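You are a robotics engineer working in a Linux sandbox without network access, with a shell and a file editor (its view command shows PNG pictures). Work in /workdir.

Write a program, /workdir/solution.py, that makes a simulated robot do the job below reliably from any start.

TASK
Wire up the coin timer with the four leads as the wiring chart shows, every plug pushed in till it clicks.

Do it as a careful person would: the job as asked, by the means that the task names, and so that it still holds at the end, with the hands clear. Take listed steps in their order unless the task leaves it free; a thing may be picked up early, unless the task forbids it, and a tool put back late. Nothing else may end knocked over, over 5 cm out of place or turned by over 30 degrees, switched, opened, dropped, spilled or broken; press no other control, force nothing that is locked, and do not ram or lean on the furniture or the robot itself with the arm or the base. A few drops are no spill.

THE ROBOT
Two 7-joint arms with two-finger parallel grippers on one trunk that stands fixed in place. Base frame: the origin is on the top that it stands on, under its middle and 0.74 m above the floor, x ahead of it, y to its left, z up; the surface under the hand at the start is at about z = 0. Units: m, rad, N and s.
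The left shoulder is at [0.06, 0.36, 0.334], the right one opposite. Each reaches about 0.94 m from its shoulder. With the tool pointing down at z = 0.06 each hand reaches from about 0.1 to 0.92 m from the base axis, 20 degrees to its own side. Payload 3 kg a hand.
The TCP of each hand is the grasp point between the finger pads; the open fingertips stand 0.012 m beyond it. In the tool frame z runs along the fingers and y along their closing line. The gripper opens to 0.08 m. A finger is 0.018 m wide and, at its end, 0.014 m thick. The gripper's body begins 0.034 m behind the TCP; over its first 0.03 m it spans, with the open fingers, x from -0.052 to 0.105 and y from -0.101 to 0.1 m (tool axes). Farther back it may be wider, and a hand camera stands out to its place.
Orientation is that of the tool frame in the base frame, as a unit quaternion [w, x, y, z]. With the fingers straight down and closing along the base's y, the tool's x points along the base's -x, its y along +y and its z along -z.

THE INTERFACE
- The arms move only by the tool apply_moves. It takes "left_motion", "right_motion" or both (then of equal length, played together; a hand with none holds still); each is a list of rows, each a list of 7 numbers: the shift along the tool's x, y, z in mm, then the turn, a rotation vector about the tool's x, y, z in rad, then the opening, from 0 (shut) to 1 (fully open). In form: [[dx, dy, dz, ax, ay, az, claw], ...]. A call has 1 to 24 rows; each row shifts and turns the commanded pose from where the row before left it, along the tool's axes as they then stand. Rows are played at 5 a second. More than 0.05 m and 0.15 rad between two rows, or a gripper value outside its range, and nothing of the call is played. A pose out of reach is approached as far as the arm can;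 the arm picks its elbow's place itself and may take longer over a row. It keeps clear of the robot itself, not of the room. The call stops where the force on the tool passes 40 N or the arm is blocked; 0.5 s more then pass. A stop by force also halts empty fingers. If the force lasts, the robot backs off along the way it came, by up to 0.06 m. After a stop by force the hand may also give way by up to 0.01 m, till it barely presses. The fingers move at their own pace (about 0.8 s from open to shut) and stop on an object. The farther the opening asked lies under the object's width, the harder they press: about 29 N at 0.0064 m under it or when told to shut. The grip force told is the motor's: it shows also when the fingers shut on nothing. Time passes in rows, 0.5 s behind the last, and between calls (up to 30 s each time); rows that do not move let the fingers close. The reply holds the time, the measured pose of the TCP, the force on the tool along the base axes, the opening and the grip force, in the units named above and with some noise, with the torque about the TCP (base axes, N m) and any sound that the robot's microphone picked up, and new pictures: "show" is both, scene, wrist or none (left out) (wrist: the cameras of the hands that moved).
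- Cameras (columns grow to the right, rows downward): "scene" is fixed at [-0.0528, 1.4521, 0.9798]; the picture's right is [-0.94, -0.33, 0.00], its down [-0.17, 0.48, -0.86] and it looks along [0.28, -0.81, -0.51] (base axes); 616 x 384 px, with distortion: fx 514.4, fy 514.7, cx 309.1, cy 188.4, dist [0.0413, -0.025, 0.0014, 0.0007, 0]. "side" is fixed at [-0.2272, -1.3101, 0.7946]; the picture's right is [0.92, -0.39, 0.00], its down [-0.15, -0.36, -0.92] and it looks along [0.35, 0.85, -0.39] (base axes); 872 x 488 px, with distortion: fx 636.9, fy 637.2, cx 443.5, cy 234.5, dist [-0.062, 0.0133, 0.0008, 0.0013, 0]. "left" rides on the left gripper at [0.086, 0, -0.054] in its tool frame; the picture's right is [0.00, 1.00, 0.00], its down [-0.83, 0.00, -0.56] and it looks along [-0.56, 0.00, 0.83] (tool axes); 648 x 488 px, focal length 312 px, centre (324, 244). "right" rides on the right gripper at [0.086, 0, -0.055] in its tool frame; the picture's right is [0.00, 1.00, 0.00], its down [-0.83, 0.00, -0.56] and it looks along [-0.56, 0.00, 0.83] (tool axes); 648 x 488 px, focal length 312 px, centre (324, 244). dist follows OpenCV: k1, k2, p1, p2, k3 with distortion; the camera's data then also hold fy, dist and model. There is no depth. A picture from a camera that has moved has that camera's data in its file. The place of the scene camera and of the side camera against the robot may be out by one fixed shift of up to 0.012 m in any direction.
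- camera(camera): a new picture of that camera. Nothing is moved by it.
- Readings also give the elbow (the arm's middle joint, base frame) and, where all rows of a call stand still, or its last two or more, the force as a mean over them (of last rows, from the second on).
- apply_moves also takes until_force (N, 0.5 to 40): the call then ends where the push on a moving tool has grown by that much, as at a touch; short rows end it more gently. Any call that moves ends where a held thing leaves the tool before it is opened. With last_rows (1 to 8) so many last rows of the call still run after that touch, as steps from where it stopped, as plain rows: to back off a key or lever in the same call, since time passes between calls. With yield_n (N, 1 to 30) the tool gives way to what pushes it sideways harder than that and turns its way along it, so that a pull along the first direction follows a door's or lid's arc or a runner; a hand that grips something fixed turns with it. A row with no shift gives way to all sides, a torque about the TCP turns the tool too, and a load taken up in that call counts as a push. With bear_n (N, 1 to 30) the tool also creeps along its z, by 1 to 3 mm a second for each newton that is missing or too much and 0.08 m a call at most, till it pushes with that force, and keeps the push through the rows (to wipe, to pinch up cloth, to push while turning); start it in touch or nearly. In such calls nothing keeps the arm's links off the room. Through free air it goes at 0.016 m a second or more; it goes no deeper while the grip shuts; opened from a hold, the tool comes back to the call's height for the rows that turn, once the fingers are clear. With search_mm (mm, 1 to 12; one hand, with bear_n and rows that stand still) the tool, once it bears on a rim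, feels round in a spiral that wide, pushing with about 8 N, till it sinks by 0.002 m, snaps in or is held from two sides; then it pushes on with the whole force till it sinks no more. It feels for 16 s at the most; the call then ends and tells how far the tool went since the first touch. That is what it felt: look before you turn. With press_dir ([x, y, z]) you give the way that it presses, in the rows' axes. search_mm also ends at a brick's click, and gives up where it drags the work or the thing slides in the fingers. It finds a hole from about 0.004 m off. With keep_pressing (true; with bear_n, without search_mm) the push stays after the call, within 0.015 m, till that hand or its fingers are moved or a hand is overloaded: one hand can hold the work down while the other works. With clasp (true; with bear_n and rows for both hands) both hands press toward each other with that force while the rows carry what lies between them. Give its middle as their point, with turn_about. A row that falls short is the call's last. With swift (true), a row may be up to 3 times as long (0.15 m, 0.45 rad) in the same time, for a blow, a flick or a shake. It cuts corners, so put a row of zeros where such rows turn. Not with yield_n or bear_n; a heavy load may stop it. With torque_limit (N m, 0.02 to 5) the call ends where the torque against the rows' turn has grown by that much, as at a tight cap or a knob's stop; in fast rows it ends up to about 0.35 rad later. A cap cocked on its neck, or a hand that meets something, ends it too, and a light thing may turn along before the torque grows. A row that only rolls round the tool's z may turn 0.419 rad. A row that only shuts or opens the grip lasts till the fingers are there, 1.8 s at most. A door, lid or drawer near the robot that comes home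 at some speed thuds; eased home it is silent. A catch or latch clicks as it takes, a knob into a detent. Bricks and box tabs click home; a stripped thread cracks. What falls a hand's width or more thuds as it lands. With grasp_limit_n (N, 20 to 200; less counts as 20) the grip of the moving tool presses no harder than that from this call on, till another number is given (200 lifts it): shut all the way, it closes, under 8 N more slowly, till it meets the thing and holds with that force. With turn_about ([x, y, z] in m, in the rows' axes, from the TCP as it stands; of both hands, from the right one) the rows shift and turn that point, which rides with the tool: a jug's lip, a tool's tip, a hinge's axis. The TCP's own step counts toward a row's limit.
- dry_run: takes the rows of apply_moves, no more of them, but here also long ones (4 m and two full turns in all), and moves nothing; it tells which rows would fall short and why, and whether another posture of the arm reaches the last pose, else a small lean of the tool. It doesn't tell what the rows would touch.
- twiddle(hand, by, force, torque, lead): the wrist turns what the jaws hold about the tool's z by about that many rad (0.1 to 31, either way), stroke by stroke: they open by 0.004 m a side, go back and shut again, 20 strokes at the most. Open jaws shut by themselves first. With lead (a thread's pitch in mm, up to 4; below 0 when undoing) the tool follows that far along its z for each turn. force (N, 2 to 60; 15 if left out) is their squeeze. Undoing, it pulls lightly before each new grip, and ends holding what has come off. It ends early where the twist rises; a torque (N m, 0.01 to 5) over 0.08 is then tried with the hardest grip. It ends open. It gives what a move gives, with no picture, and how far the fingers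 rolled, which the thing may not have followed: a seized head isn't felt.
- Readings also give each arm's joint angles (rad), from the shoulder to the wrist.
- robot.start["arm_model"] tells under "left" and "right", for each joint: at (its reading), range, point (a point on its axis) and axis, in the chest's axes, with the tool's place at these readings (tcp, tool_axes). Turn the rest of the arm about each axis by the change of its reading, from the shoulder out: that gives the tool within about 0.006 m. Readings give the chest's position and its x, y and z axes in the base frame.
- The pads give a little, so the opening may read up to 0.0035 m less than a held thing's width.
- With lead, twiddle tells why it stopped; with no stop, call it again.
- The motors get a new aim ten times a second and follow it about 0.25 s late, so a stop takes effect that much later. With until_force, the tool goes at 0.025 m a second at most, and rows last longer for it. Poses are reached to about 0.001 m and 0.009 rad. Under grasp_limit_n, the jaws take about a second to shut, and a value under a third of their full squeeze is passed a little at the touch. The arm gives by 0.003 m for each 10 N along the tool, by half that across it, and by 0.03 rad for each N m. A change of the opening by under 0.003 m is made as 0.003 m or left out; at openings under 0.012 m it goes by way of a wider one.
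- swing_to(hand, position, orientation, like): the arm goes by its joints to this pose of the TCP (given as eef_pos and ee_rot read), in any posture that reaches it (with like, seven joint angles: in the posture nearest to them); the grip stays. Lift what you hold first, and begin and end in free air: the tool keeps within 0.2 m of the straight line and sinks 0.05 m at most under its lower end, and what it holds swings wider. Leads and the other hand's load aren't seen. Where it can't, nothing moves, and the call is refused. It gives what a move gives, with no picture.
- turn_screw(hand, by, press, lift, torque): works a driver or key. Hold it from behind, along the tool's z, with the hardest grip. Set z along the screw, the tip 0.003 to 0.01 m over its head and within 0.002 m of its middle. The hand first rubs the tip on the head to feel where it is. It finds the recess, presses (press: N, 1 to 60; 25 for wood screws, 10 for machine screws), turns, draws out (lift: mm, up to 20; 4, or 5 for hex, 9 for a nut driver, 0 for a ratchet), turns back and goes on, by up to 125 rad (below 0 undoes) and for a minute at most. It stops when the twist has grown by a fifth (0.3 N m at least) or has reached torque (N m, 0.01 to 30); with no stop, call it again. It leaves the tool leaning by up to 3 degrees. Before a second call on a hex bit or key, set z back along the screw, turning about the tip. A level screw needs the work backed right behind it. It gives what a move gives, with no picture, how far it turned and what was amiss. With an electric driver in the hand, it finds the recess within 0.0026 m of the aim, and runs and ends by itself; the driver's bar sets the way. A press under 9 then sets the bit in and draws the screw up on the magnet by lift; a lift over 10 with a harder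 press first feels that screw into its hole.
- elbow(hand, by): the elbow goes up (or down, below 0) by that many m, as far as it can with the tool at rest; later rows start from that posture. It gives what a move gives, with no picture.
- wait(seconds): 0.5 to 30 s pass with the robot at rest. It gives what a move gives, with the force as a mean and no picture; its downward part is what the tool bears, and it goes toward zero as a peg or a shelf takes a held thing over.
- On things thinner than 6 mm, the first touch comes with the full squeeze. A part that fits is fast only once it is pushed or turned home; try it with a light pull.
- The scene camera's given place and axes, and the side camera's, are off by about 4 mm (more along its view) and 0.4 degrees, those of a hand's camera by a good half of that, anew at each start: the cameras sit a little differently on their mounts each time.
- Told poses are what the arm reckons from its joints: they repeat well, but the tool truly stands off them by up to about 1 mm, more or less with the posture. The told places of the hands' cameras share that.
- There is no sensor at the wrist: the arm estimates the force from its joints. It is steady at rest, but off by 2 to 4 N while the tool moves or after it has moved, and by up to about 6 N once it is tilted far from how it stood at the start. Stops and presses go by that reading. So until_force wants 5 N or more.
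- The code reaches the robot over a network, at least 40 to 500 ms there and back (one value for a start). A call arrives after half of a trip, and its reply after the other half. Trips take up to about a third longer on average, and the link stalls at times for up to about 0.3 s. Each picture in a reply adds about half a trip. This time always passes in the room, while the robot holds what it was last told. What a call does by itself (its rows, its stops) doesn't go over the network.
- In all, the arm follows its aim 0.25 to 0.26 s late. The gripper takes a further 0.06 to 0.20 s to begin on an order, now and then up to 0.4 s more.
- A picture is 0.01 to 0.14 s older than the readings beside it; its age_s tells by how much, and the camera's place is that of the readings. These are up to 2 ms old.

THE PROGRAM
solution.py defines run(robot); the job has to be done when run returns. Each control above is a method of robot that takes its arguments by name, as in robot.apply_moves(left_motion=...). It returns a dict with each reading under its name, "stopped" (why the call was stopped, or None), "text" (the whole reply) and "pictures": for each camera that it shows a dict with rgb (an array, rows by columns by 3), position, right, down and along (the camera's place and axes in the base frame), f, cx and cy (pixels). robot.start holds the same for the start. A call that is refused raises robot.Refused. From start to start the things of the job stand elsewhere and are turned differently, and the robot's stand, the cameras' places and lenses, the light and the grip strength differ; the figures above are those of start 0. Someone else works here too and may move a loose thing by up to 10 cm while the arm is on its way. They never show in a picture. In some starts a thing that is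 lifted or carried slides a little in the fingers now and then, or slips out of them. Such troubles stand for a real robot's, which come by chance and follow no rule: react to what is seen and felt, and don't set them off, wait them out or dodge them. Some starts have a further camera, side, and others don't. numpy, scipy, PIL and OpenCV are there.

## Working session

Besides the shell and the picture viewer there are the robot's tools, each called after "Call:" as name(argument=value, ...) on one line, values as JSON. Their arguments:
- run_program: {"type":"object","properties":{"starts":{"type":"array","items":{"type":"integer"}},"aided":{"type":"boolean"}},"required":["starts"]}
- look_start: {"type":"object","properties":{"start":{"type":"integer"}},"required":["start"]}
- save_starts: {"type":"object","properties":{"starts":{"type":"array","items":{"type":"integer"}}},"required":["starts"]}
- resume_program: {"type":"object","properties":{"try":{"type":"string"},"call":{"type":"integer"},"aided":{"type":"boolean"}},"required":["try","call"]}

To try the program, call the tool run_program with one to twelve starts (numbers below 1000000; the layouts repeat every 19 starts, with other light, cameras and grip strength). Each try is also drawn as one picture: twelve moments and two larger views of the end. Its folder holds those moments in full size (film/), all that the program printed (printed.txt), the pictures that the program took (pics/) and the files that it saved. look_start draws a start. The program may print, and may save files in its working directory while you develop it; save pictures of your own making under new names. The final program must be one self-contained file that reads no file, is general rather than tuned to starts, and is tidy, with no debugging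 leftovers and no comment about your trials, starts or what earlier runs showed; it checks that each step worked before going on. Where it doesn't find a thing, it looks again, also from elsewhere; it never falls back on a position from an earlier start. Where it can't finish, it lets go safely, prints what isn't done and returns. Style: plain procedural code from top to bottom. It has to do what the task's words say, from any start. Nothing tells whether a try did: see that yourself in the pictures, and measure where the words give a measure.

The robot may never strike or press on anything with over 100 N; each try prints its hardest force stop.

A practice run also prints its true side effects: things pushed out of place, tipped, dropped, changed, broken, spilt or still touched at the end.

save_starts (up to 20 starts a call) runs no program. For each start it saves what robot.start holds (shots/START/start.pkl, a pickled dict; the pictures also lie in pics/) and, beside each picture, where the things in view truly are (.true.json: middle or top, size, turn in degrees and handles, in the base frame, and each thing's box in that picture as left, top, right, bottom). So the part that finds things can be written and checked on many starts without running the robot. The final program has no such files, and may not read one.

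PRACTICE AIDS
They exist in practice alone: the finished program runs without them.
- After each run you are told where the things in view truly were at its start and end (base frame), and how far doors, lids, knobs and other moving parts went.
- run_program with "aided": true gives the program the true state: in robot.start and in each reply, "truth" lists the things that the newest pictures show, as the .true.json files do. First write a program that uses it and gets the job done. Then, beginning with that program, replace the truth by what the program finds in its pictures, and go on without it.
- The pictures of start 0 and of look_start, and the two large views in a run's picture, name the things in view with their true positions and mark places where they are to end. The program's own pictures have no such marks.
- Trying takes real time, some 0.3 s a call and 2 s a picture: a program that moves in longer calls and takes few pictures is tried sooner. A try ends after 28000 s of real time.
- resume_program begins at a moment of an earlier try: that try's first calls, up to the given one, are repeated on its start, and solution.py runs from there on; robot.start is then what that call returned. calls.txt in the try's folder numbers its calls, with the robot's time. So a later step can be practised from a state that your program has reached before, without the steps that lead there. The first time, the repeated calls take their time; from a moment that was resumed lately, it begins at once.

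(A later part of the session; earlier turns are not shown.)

```bash
cd /workdir/dev && ls -la && cat mk.sh && sed -n 1,420p main.py
```

```text
total 149672
drwxr-xr-x 3 agent agent     4096 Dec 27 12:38 .
drwxr-xr-x 8 agent agent     4096 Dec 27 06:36 ..
drwxr-xr-x 2 agent agent     4096 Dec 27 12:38 __pycache__
-rw-r--r-- 1 agent agent     2073 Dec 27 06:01 bk.py
-rw-r--r-- 1 agent agent      994 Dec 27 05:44 cam.py
-rw-r--r-- 1 agent agent     1407 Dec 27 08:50 e1.py
-rw-r--r-- 1 agent agent      881 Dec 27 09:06 e10.py
-rw-r--r-- 1 agent agent     1119 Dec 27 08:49 e2.py
-rw-r--r-- 1 agent agent     1752 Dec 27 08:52 e3.py
-rw-r--r-- 1 agent agent      882 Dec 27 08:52 e4.py
-rw-r--r-- 1 agent agent     1750 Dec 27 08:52 e5.py
-rw-r--r-- 1 agent agent      727 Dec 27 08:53 e6.py
-rw-r--r-- 1 agent agent     1361 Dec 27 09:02 e7.py
-rw-r--r-- 1 agent agent     1233 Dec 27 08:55 e8.py
-rw-r--r-- 1 agent agent      502 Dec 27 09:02 e9.py
-rw-r--r-- 1 agent agent      274 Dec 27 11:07 ed.py
-rw-r--r-- 1 agent agent      986 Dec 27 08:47 ev.py
-rw-r--r-- 1 agent agent     1393 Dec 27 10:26 exp1.py
-rw-r--r-- 1 agent agent     3097 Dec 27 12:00 exp2.py
-rw-r--r-- 1 agent agent     7049 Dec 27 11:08 hook.py
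-rw-r--r-- 1 agent agent     7049 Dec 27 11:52 hook_v5.py
-rw-r--r-- 1 agent agent     1737 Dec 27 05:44 kin.py
-rw-r--r-- 1 agent agent    11484 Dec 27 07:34 layouts.pkl
-rw-r--r-- 1 agent agent     2078 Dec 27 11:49 lb.py
-rw-r--r-- 1 agent agent      421 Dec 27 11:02 lg.py
-rw-r--r-- 1 agent agent     1419 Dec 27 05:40 lib0.py
-rw-r--r-- 1 agent agent     2545 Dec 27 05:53 lib1.py
-rw-r--r-- 1 agent agent     2340 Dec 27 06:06 lib2.py
-rw-r--r-- 1 agent agent   734780 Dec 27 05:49 m0.jpg
-rw-r--r-- 1 agent agent   848620 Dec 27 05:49 m1.jpg
-rw-r--r-- 1 agent agent  1056619 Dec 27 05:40 m_left.jpg
-rw-r--r-- 1 agent agent  1087716 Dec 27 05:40 m_right.jpg
-rw-r--r-- 1 agent agent  1084231 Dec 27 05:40 m_scene.jpg
-rw-r--r-- 1 agent agent  1204539 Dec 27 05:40 m_side.jpg
-rw-r--r-- 1 agent agent    57177 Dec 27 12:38 main.py
-rw-r--r-- 1 agent agent    35931 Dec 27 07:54 main_v1.py
-rw-r--r-- 1 agent agent    43124 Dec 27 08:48 main_v2.py
-rw-r--r-- 1 agent agent    51030 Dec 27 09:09 main_v3.py
-rw-r--r-- 1 agent agent    55458 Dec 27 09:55 main_v4.py
-rw-r--r-- 1 agent agent    60317 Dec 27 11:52 main_v5.py
-rw-r--r-- 1 agent agent       89 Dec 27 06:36 mk.sh
-rw-r--r-- 1 agent agent     1027 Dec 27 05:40 mont.py
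-rw-r--r-- 1 agent agent      548 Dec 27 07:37 off.py
-rw-r--r-- 1 agent agent     1823 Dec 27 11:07 p1.py
-rw-r--r-- 1 agent agent     1082 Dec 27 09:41 p10.py
-rw-r--r-- 1 agent agent     1099 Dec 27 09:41 p11.py
-rw-r--r-- 1 agent agent      300 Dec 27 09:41 p12.py
-rw-r--r-- 1 agent agent      394 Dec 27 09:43 p13.py
-rw-r--r-- 1 agent agent      533 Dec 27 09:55 p14.py
-rw-r--r-- 1 agent agent     2097 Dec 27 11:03 p2.py
-rw-r--r-- 1 agent agent     1181 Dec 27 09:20 p3.py
-rw-r--r-- 1 agent agent     1486 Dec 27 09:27 p4.py
-rw-r--r-- 1 agent agent     2009 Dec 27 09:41 p5.py
-rw-r--r-- 1 agent agent      832 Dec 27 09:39 p6.py
-rw-r--r-- 1 agent agent  3782947 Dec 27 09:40 p7.pkl
-rw-r--r-- 1 agent agent     1905 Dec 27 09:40 p7.py
-rw-r--r-- 1 agent agent      866 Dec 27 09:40 p8.py
-rw-r--r-- 1 agent agent     1481 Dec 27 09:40 p9.py
-rw-r--r-- 1 agent agent     2255 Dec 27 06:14 per.py
-rw-r--r-- 1 agent agent 47459335 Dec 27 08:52 picks.pkl
-rw-r--r-- 1 agent agent     2397 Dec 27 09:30 probe1.py
-rw-r--r-- 1 agent agent     1032 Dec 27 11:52 q1.py
-rw-r--r-- 1 agent agent     1055 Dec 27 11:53 q2.py
-rw-r--r-- 1 agent agent      547 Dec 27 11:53 q3.py
-rw-r--r-- 1 agent agent      669 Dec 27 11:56 r1.py
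-rw-r--r-- 1 agent agent      415 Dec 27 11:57 r2.py
-rw-r--r-- 1 agent agent      724 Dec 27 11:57 r3.py
-rw-r--r-- 1 agent agent      663 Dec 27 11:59 r4.py
-rw-r--r-- 1 agent agent     1555 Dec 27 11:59 r5.py
-rw-r--r-- 1 agent agent      817 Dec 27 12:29 r6.py
-rw-r--r-- 1 agent agent    56192 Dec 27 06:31 res.npy
-rw-r--r-- 1 agent agent      412 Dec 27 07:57 rs.py
-rw-r--r-- 1 agent agent  5059152 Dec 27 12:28 s.png
-rw-r--r-- 1 agent agent      545 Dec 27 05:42 sheet.py
-rw-r--r-- 1 agent agent      248 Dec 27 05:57 show.py
-rw-r--r-- 1 agent agent     1438 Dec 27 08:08 sim.py
-rw-r--r-- 1 agent agent 90158280 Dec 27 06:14 survey.pkl
-rw-r--r-- 1 agent agent     1167 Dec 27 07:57 sv.py
-rw-r--r-- 1 agent agent      959 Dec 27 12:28 sv2.py
-rw-r--r-- 1 agent agent     1052 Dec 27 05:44 t1.py
-rw-r--r-- 1 agent agent      593 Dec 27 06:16 t10.py
-rw-r--r-- 1 agent agent     1465 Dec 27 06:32 t11.py
-rw-r--r-- 1 agent agent      993 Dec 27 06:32 t12.py
-rw-r--r-- 1 agent agent     1269 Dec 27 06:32 t13.py
-rw-r--r-- 1 agent agent      845 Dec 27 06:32 t14.py
-rw-r--r-- 1 agent agent      781 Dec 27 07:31 t15.py
-rw-r--r-- 1 agent agent      635 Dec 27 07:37 t16.py
-rw-r--r-- 1 agent agent     1720 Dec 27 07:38 t17.py
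-rw-r--r-- 1 agent agent      847 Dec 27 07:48 t18.py
-rw-r--r-- 1 agent agent      733 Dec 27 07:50 t19.py
-rw-r--r-- 1 agent agent      603 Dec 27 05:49 t2.py
-rw-r--r-- 1 agent agent      886 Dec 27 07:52 t20.py
-rw-r--r-- 1 agent agent     1268 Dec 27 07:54 t21.py
-rw-r--r-- 1 agent agent     1016 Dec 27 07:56 t22.py
-rw-r--r-- 1 agent agent      450 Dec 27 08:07 t23.py
-rw-r--r-- 1 agent agent     1075 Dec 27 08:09 t24.py
-rw-r--r-- 1 agent agent      835 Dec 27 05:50 t3.py
-rw-r--r-- 1 agent agent     1944 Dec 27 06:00 t4.py
-rw-r--r-- 1 agent agent      596 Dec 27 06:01 t5.py
-rw-r--r-- 1 agent agent      749 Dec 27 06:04 t6.py
-rw-r--r-- 1 agent agent     1962 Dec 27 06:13 t7.py
-rw-r--r-- 1 agent agent      780 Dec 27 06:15 t8.py
-rw-r--r-- 1 agent agent     1320 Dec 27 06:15 t9.py
-rw-r--r-- 1 agent agent    23304 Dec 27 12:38 w1.py
-rw-r--r-- 1 agent agent     1862 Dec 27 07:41 x1.py
cd /workdir; cat dev/main.py dev/hook.py > solution.py; python -m py_compile solution.py
"""Wire the coin timer: push both plugs of each of the four leads into their ports till they click.

The hand cameras find the rig and the plugs. One arm works at a time while the other waits aside.
The leads are wired one after the other. One that lies under another, or far from its ports, is first
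lifted clear and laid down anew. After every step the bench is looked over again.
Lengths are in metres and angles in degrees, in the base frame, unless a comment says otherwise.
"""
from itertools import combinations, permutations, product
from types import SimpleNamespace

import cv2
import numpy as np
from scipy.spatial.distance import cdist
from scipy.spatial.transform import Rotation

# The wiring chart: each lead's two ports, the left one first.
WIRING = {
    'red': ('POWER SUPPLY', 'timer POWER'),
    'yellow': ('COIN ACCEPTOR', 'timer COIN'),
    'green': ('timer LOCK', 'LID LOCK'),
    'blue': ('timer VALVE', 'WATER VALVE'),
}
# The rig: how far each port lies to the left of the timer's middle, and how high.
PORTS = {
    'POWER SUPPLY': .2655, 'COIN ACCEPTOR': .1625, 'timer POWER': .0727, 'timer LOCK': .0242,
    'timer COIN': -.0242, 'timer VALVE': -.0727, 'LID LOCK': -.1625, 'WATER VALVE': -.2655,
}
PORT_Z = .0422
LEAD = {port: colour for colour, ports in WIRING.items() for port in ports}
MATE = {port: mate for ports in WIRING.values() for port, mate in (ports, ports[::-1])}
# The leads: the range of hues of each, which ones have flat tips, and a plug's body.
HUES = {'red': (-14, 12), 'yellow': (45, 66), 'green': (82, 150), 'blue': (215, 242)}
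FLAT = ('yellow', 'green')
BODY = np.array([.028, .016, .014])

# A plug is held at its rear, fingers leaning forward, so that the hand stays clear of the boxes.
LEAN = 30
HOLD = np.array([-.0125, 0, .0092])
OPEN, AJAR, SHUT = .08, .026, 0.
CARRY_Z, SHALLOW = .08, .0025
# A lead's length between its plugs, and the height at which a hand holds it clear of the bench.
LENGTH, LIFT_Z = .42, .47
# The spots where a plug may lie: how far before the rig, and how far to the left of its middle.
BACKS, LEFTS = np.arange(2, 11) * .025, np.arange(-26, 29) * .0125
MOST_STEPS = 50
HANDS = ('left', 'right')
PARKED = np.array([0, -.1, -1.15, 1.9, 0, 1.4, -.8])
# Edges of a dark finger pad in mm (tool axes, y from its inner face): from, to, outward.
PAD_EDGES = [
    ((9, 9.6, -4), (9, 9.6, 9), (0, 1, 0)),
    ((8, 8.55, -5), (-8, 9.25, -4.6), (0, 1, 0)),
    ((9, 1, 10.1), (9, 8.5, 10.1), (0, 0, 1)),
    ((-9, 1.5, -4.6), (-9, 8, -4.6), (0, 0, -1)),
    ((-9, .7, -3), (-9, .7, 2), (0, -1, 0)),
]
X, Y, Z = np.eye(3)
norm = np.linalg.norm


class Stuck(Exception):
    """The work cannot go on."""


# ---------------------------------------------------------------- geometry

def grid(*axes):
    return np.stack(np.meshgrid(*axes, indexing='ij'), -1)


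def ramp(value, zero, one):
    return np.clip((value - zero) / (one - zero), 0, 1)


def wrap(angle):
    return (angle + 180) % 360 - 180


def turned(heading, rise=0, roll=0):
    """Axes whose x points along a heading and rises by an angle, rolled about that x."""
    return Rotation.from_euler('ZYX', [heading, -rise, roll], degrees=True).as_matrix()


def tool(heading, lean):
    """The tool's axes with the fingers leaning from straight down toward a heading."""
    return turned(heading, lean) @ np.diag([-1., 1, -1])


def turn_between(a, b):
    return Rotation.from_matrix(a.T @ b).as_rotvec()


def steps(path, shift, turn):
    """A path of poses (place, axes), cut into steps no longer than shift and turn (rad)."""
    poses = [path[0]]
    for (p, a), (q, b) in zip(path, path[1:]):
        spin = turn_between(a, b)
        count = int(max(norm(q - p, axis=-1).max() / shift, norm(spin) / turn)) + 1
        for part in np.arange(1, count + 1) / count:
            poses.append((p + (q - p) * part, a @ Rotation.from_rotvec(spin * part).as_matrix()))
    return poses


def port_place(s, port):
    return np.array([s.face, s.middle + PORTS[port], PORT_Z])


def seated_plug(s, port):
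    """A plug is [x, y, z, heading] of its body's middle."""
    return np.append(port_place(s, port) - X * BODY[0] / 2, 0)


# ---------------------------------------------------------------- room for the hand and the arm

def hand_boxes(opening):
    """The hand as boxes (low corner, high corner) in the tool's axes."""
    half = opening * 500
    boxes = [((-20, -101, -105), (20, 101, -36)), ((-52, -17, -88), (-20, 17, -45)),
             ((76, -14, -80), (104, 14, -48)), ((-45, -75, -230), (45, 75, -105))]
    for side in (1, -1):
        boxes += [((-9, side * half, -6), (9, side * (half + 14), 11)),
                  ((-10, side * (half + 9), -36), (10, side * (half + 26), -16))]
    return np.sort(np.array(boxes), axis=1) / 1000


def hand_points(places, axes, opening):
    points = np.concatenate([grid(*np.linspace(*box, 3).T).reshape(-1, 3) for box in hand_boxes(opening)])
    return points @ axes.transpose(0, 2, 1) + places[:, None]


def room(s, points):
    """How far points are from the rig, from all that stands beyond and beside it, and from the arms' feet."""
    x, y, z = np.moveaxis(points - [s.face, s.middle, 0], -1, 0)
    foot = np.hypot(points[..., 0] - .06, np.abs(points[..., 1]) - .36)
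    pole = np.hypot(points[..., 0] - .05 + .25 * z, points[..., 1])
    return np.min([
        np.max([-.016 - x, np.abs(y) - .33, z - .011], 0),
        np.max([-x, np.abs(y) - .31, z - .135], 0),
        np.maximum(.08 - x, z - .35),
        np.maximum(y + .374, z - .26),
        np.maximum(.58 - y, z - .35),
        np.maximum(foot - .085, z - .3),
        pole - np.where(z < .14, .07, .04),
    ], 0)


def hand_fits(s, path, opening, plugs=(), margin=.002):
    """Whether the hand goes along a path without meeting the bench, the rig or these plugs."""
    places, axes = map(np.array, zip(*steps(path, .008, .08)))
    points = hand_points(places, axes, opening)
    if points[..., 2].min() < 0 or room(s, points).min() < margin:
        return False
    boxes = hand_boxes(opening)
    for plug in plugs:
        skin = grid(np.linspace(-.02, .02, 7), [-.006, 0, .006], [0, .006]).reshape(-1, 3)
        local = (plug[:3] + skin @ turned(plug[3]).T - places[:, None]) @ axes
        local = local.reshape(-1, 1, 3)
        if ((local > boxes[:, 0]) & (local < boxes[:, 1])).all(2).any():
            return False
    return True


def arm_shape(s, hand, joints):
    """For rows of joint angles: the tool's place and axes, and a point and the axis of each joint."""
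    model = s.robot.start['arm_model'][hand]
    turn = np.tile(np.array(s.robot.start['chest axes']).T, (len(joints), 1, 1))
    shift = np.array(s.robot.start['chest position'])
    points, axes = [], []
    for point, axis, angle in zip(model['point'], model['axis'], (joints - model['at']).T):
        points.append(turn @ point + shift)
        axes.append(turn @ axis)
        turn = turn @ Rotation.from_rotvec(np.outer(angle, axis) / norm(axis)).as_matrix()
        shift = points[-1] - turn @ point
    return turn @ model['tcp'] + shift, turn @ np.array(model['tool_axes']).T, np.stack(points, 1), np.stack(axes, 1)


def arm_room(s, points):
    """The least room round the forearm and the wrist, also from the other arm; the elbow has to stay high."""
    links = np.concatenate([np.linspace(points[:, 3], points[:, 4], 5, axis=1), points[:, 6:]], 1)
    other_arm = norm(links[..., :2] - points[:, :1, :2] * [1, -1], axis=2) - .095
    return np.min([np.minimum(room(s, links), other_arm).min(1) - .06, points[:, 3, 2] - .3, points[:, 3, 0] + .22], 0)


def swing_room(points):
    """How much farther the forearm is from the other arm's shoulder than a swing by the joints needs."""
    shoulder = points[:, :1] * [1, -1, 1] + np.sign(points[:, :1, 1:2]) * Y * .15 + [.08, 0, .06]
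    return norm(np.linspace(points[:, 3], points[:, 4], 9, axis=1) - shoulder, axis=2).min(1) - .115


def reach(s, hand, joints, pose, rounds):
    """Least joint steps to a pose, as the arm takes them: the new joints, and how far (rad) from trouble."""
    low, high = np.array(s.robot.start['arm_model'][hand]['range']).T
    free = np.ones(joints.shape, bool)
    for _ in range(rounds):
        place, axes, points, spins = arm_shape(s, hand, joints)
        miss = np.c_[pose[0] - place, Rotation.from_matrix(pose[1] @ axes.transpose(0, 2, 1)).as_rotvec()]
        effect = np.concatenate([np.cross(spins, place[:, None] - points), spins], 2) * free[..., None]
        square = effect.transpose(0, 2, 1) @ effect + 1e-5 * np.eye(6)
        step = (effect @ np.linalg.solve(square, miss[..., None]))[..., 0]
        joints = np.clip(joints + step * .4 / np.maximum(np.abs(step).max(1, keepdims=True), .4), low, high)
        free = (free & (joints > low) & (joints < high)) | (rounds > 5)
    # The other joints make up for one at its stop, but a folded elbow brings the hand to its own arm.
    spare = np.minimum(joints - low, high - joints).min(1)
    slack = np.min([.11 + .75 * spare, 1.5 * (high[3] - .04 - joints[:, 3]), 10 * arm_room(s, points) + .05], 0)
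    return joints, np.where(norm(miss, axis=1) < .002, slack, -1)


def slack_along(s, hand, joints, path, shift=.025):
    """For rows of joint angles, the least distance (rad) from trouble as the tool follows a path."""
    joints, slack = reach(s, hand, joints, path[0], 3)
    for place, axes in steps(path, shift, 4 * shift):
        going = slack > .1
        if going.any():
            joints[going], here = reach(s, hand, joints[going], (np.broadcast_to(place, (len(joints), 3))[going], axes), 4)
            slack[going] = np.minimum(slack[going], here)
    return slack


def postures(s, path, hands):
    """Hands and first postures from which a path can be followed, the easiest first."""
    found = []
    for hand in hands:
        now = np.array(s.now[hand + '_joint angles'])
        seeds = s.dice.uniform([-1.5, -1, -2, 1, -2.8, -.5, -3.6], [2.8, 1.5, 2.5, 3, 2.8, 2, 2], (300, 7))
        first, slack = reach(s, hand, np.vstack([now, seeds]), path[0], 25)
        first = first[(slack > .16) & (swing_room(arm_shape(s, hand, first)[2]) > 0) & (first[:, 3] < 2.87)]
        slack = slack_along(s, hand, first, path) if len(first) else np.zeros(0)
        worth = np.minimum(slack, .45) - .025 * np.abs(first - now).max(1) + .05 * (hand == s.hand)
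        found += [(worth[row], hand, first[row]) for row in np.flatnonzero(slack > .1)]
    choices = []
    for _, hand, posture in sorted(found, key=lambda choice: -choice[0]):
        if all(hand != other or np.abs(posture - like).max() > .6 for other, like in choices):
            choices.append((hand, posture))
    return choices


# ---------------------------------------------------------------- moving

def tool_pose(s, hand=None):
    hand = hand or s.hand
    w, *xyz = s.now[hand + '_ee_rot']
    return np.array(s.now[hand + '_eef_pos']), Rotation.from_quat([*xyz, w]).as_matrix()


def width(s):
    return s.now[s.hand + '_width']


def play(s, rows, **options):
    """Plays rows with the working hand; tells whether they ran through."""
    for first in range(0, len(rows), 24):
        s.now = s.robot.apply_moves(**{s.hand + '_motion': rows[first:first + 24]}, **options)
        s.clicked |= 'snap' in str(s.now.get('heard'))
        if s.now['stopped']:
            return False
    return True


def rows_along(s, path, opening, shift, turn):
    poses = steps([tool_pose(s)] + path, shift, turn)
    return np.array([[*(a.T @ (q - p) * 1000), *turn_between(a, b), min(opening / OPEN, 1)]
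                     for (p, a), (q, b) in zip(poses, poses[1:])]).tolist()


def move(s, path, opening, shift=.025, **options):
    """Moves the working hand along a path of poses; tells whether it got to the end."""
    through = play(s, rows_along(s, path, opening, shift, .12), **options)
    place, axes = tool_pose(s)
    return through and norm(place - path[-1][0]) < .004 and norm(turn_between(axes, path[-1][1])) < .04


def can_follow(s, path):
    """Whether the arm can follow a path from where it stands, by its own reckoning too."""
    if slack_along(s, s.hand, np.array([s.now[s.hand + '_joint angles']]), [tool_pose(s)] + path)[0] < .1:
        return False
    cuts = (rows_along(s, path, AJAR, shift, 5 * shift) for shift in (.04, .07, .12, 1))
    rows = next(rows for rows in cuts if len(rows) <= 24)
    return 'fall short' not in s.robot.dry_run(**{s.hand + '_motion': rows})['text']


def grip(s, opening):
    play(s, [[0] * 6 + [opening / OPEN]] * 2)


def swing(s, goal, pose=None):
    """Takes the working arm through free air to a posture, in hops short enough to know its way."""
    now = np.array(s.now[s.hand + '_joint angles'])
    low, high = np.array(s.robot.start['arm_model'][s.hand]['range']).T
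    for spread in np.linspace(0, .8, 80):
        via = np.clip((now + goal) / 2 + s.dice.normal(0, spread, 7), low + .1, high - .1)
        places, axes, points, _ = arm_shape(s, s.hand, np.r_[np.linspace(now, via, 25), np.linspace(via, goal, 25)])
        outline = hand_points(places, axes, OPEN)
        clear = np.min([room(s, outline).min(1), outline[..., 2].min(1) - .1, arm_room(s, points) + .03, swing_room(points) + .025], 0)
        if clear.min() > min(.025, clear[0] - .003, clear[-1] - .003):
            break
    else:
        return False
    route = [now, via, goal] if spread else [now, goal]
    hops = np.concatenate([np.linspace(a, b, int(np.abs(b - a).max() / .9) + 2)[1:] for a, b in zip(route, route[1:])])
    poses = list(zip(*arm_shape(s, s.hand, hops)[:2]))
    for hop, (place, axes) in zip(hops, poses[:-1] + [pose or poses[-1]]):
        quaternion = np.roll(Rotation.from_matrix(axes).as_quat(), 1)
        try:
            s.now = s.robot.swing_to(hand=s.hand, position=place.tolist(), orientation=quaternion.tolist(), like=hop.tolist())
        except s.robot.Refused:
            return False
        if s.now['stopped']:
            return False
    return True


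def heading_of(axes):
    return np.degrees(np.arctan2(-axes[0, 1], axes[1, 1]))


def rise(s):
    """Takes the working hand back from the rig and up into free air."""
    place, axes = tool_pose(s)
    if place[2] < .19:
        back = place - axes @ Z * .03 + Z * .01
        move(s, [(back, axes), (np.append(back[:2], .21), axes)], width(s), .02)


def begin(s, path, hands=HANDS):
    """Brings a hand that can follow a path to its first pose, with the other arm parked."""
    for hand, posture in postures(s, path, hands)[:5]:
        if hand != s.hand and swing(s, PARKED):
            s.hand = hand
        if hand == s.hand and swing(s, posture, path[0]) and (len(path) == 1 or can_follow(s, path[1:])):
            return True
    return False


# ---------------------------------------------------------------- seeing

def project(camera, points):
    rays = points - camera['position']
    depth = np.maximum(rays @ camera['along'], .001)
    return np.stack([camera['cx'] - .5 + camera['f'] * (rays @ camera['right']) / depth,
                     camera['cy'] - .5 + camera['f'] * (rays @ camera['down']) / depth], -1)


def sample(camera, image, points, border=cv2.BORDER_CONSTANT):
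    """The image's values at a two-dimensional array of points in space."""
    pixels = project(camera, points).astype(np.float32)
    return cv2.remap(image, pixels[..., 0], pixels[..., 1], cv2.INTER_LINEAR, borderMode=border)


def outline(camera, points):
    """The convex outline of some points in the picture, in sixteenths of a pixel."""
    return cv2.convexHull((project(camera, points.reshape(-1, 3)) * 16).clip(-1e6, 1e6).astype(np.int32))


def bench_points(s):
    """The bench in front of the rig, at the height of a plug's middle, every 2 mm."""
    return grid(np.arange(.08, s.face - .008, .002), s.middle + np.arange(-.38, .56, .002), [BODY[2] / 2])[:, :, 0]


def colour_masks(s, camera, faintest):
    """For each lead, how much each pixel looks like it (0 to 1). The bench serves as the grey."""
    rgb = cv2.GaussianBlur(camera['rgb'].astype(np.float32), (0, 0), .7)
    bench = sample(camera, rgb, bench_points(s)[::5, ::5])
    if camera['position'][2] > .3 and bench.any():
        s.grey[s.hand] = np.median(bench[bench.any(2)], 0) + 1
    grey = s.grey[s.hand]
    hue, saturation, value = cv2.split(cv2.cvtColor(rgb * np.float32(grey.mean() / grey), cv2.COLOR_RGB2HSV))
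    vivid = ramp(saturation, .14, .32) * ramp(saturation * value, faintest, 3 * faintest)
    vivid = np.maximum(vivid, .8 * ramp(saturation, .06, .14) * ramp(value, 150, 190))
    # Yellow in the shade has the hue of the rig's wooden base, but is purer.
    wood = cv2.fillConvexPoly(np.ones_like(hue), outline(camera, grid([-.018, .02], [-.34, .34], [0, .012]) + [s.face, s.middle, 0]), 0, cv2.LINE_8, 4)
    hue += 14 * ramp(saturation + .4 * wood, .68, .82) * ((hue > 25) & (hue < 48))
    masks = {colour: vivid * ramp(np.abs(wrap(hue - (low + high) / 2)), (high - low) / 2 + 5, (high - low) / 2)
             for colour, (low, high) in HUES.items()}
    # Where red and green meet, they blend into yellow.
    masks['yellow'] *= 1 - np.minimum(*(cv2.dilate(masks[colour], np.ones((7, 7))) for colour in ('red', 'green')))
    return masks


def picture(s, faintest=10):
    """A new picture of the working hand's camera, with its corrected place and its colour masks."""
    camera = dict(s.robot.camera(camera=s.hand)['pictures'][s.hand])
    for key in ('position', 'right', 'down', 'along'):
        camera[key] = np.array(camera[key], float)
    camera['grey'] = np.log(camera['rgb'].astype(np.float32).mean(2) + 20)
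    camera['position'] += tool_pose(s)[1] @ s.camera_shift[s.hand]
    camera['masks'] = colour_masks(s, camera, faintest)
    return camera


def check_camera(s):
    """Finds how far the camera sits off its told place, from where it sees the open hand's pads."""
    camera = picture(s)
    place, axes = tool_pose(s)
    points = np.concatenate([np.linspace(a, b, 8) for a, b, _ in PAD_EDGES]) / 1000 + Y * width(s) / 2
    outward = np.repeat([edge[2] for edge in PAD_EDGES], 8, 0) / 1000
    points, outward = (np.r_[v, v * [1, -1, 1]] @ axes.T for v in (points, outward))
    shift = np.zeros(3)
    for span, gap in ((.01, 1.2), (.0016, .5), (.0004, .4)):
        shifts = shift + grid(*[np.linspace(-span, span, 21)] * 3).reshape(-1, 1, 3)
        inner, outer = (sample(camera, camera['grey'], place + points + side * outward - shifts) for side in (-gap, gap))
        contrast = np.tanh(2 * (outer - inner)).mean(1)
        shift = shifts[contrast.argmax(), 0]
    if contrast.max() > .55:
        s.camera_shift[s.hand] += axes.T @ shift
    return contrast.max() > .55


def port_rim(flat, across, up):
    """A port's bright rim (0 to 1) at these distances from its middle."""
    off = np.maximum(np.abs(across) - .0073, np.abs(up) - .0057) if flat else np.hypot(across, up) - .004
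    return np.exp(-(off / .0008) ** 2).astype(np.float32)


def find_timer(camera, faces, middles):
    """Where the picture shows the timer's row of four ports: how well, x of the face, y of the middle."""
    step = middles[1] - middles[0]
    across, ups = np.arange(-.094, .094, step), np.arange(-.024, .0145, step)
    y, z = np.moveaxis(grid(across, ups), -1, 0)
    drawing = np.full(y.shape + (3,), (25, 70, 115), np.float32)
    for colour, ports in WIRING.items():
        for offset in (PORTS[port] for port in ports if port.startswith('timer')):
```

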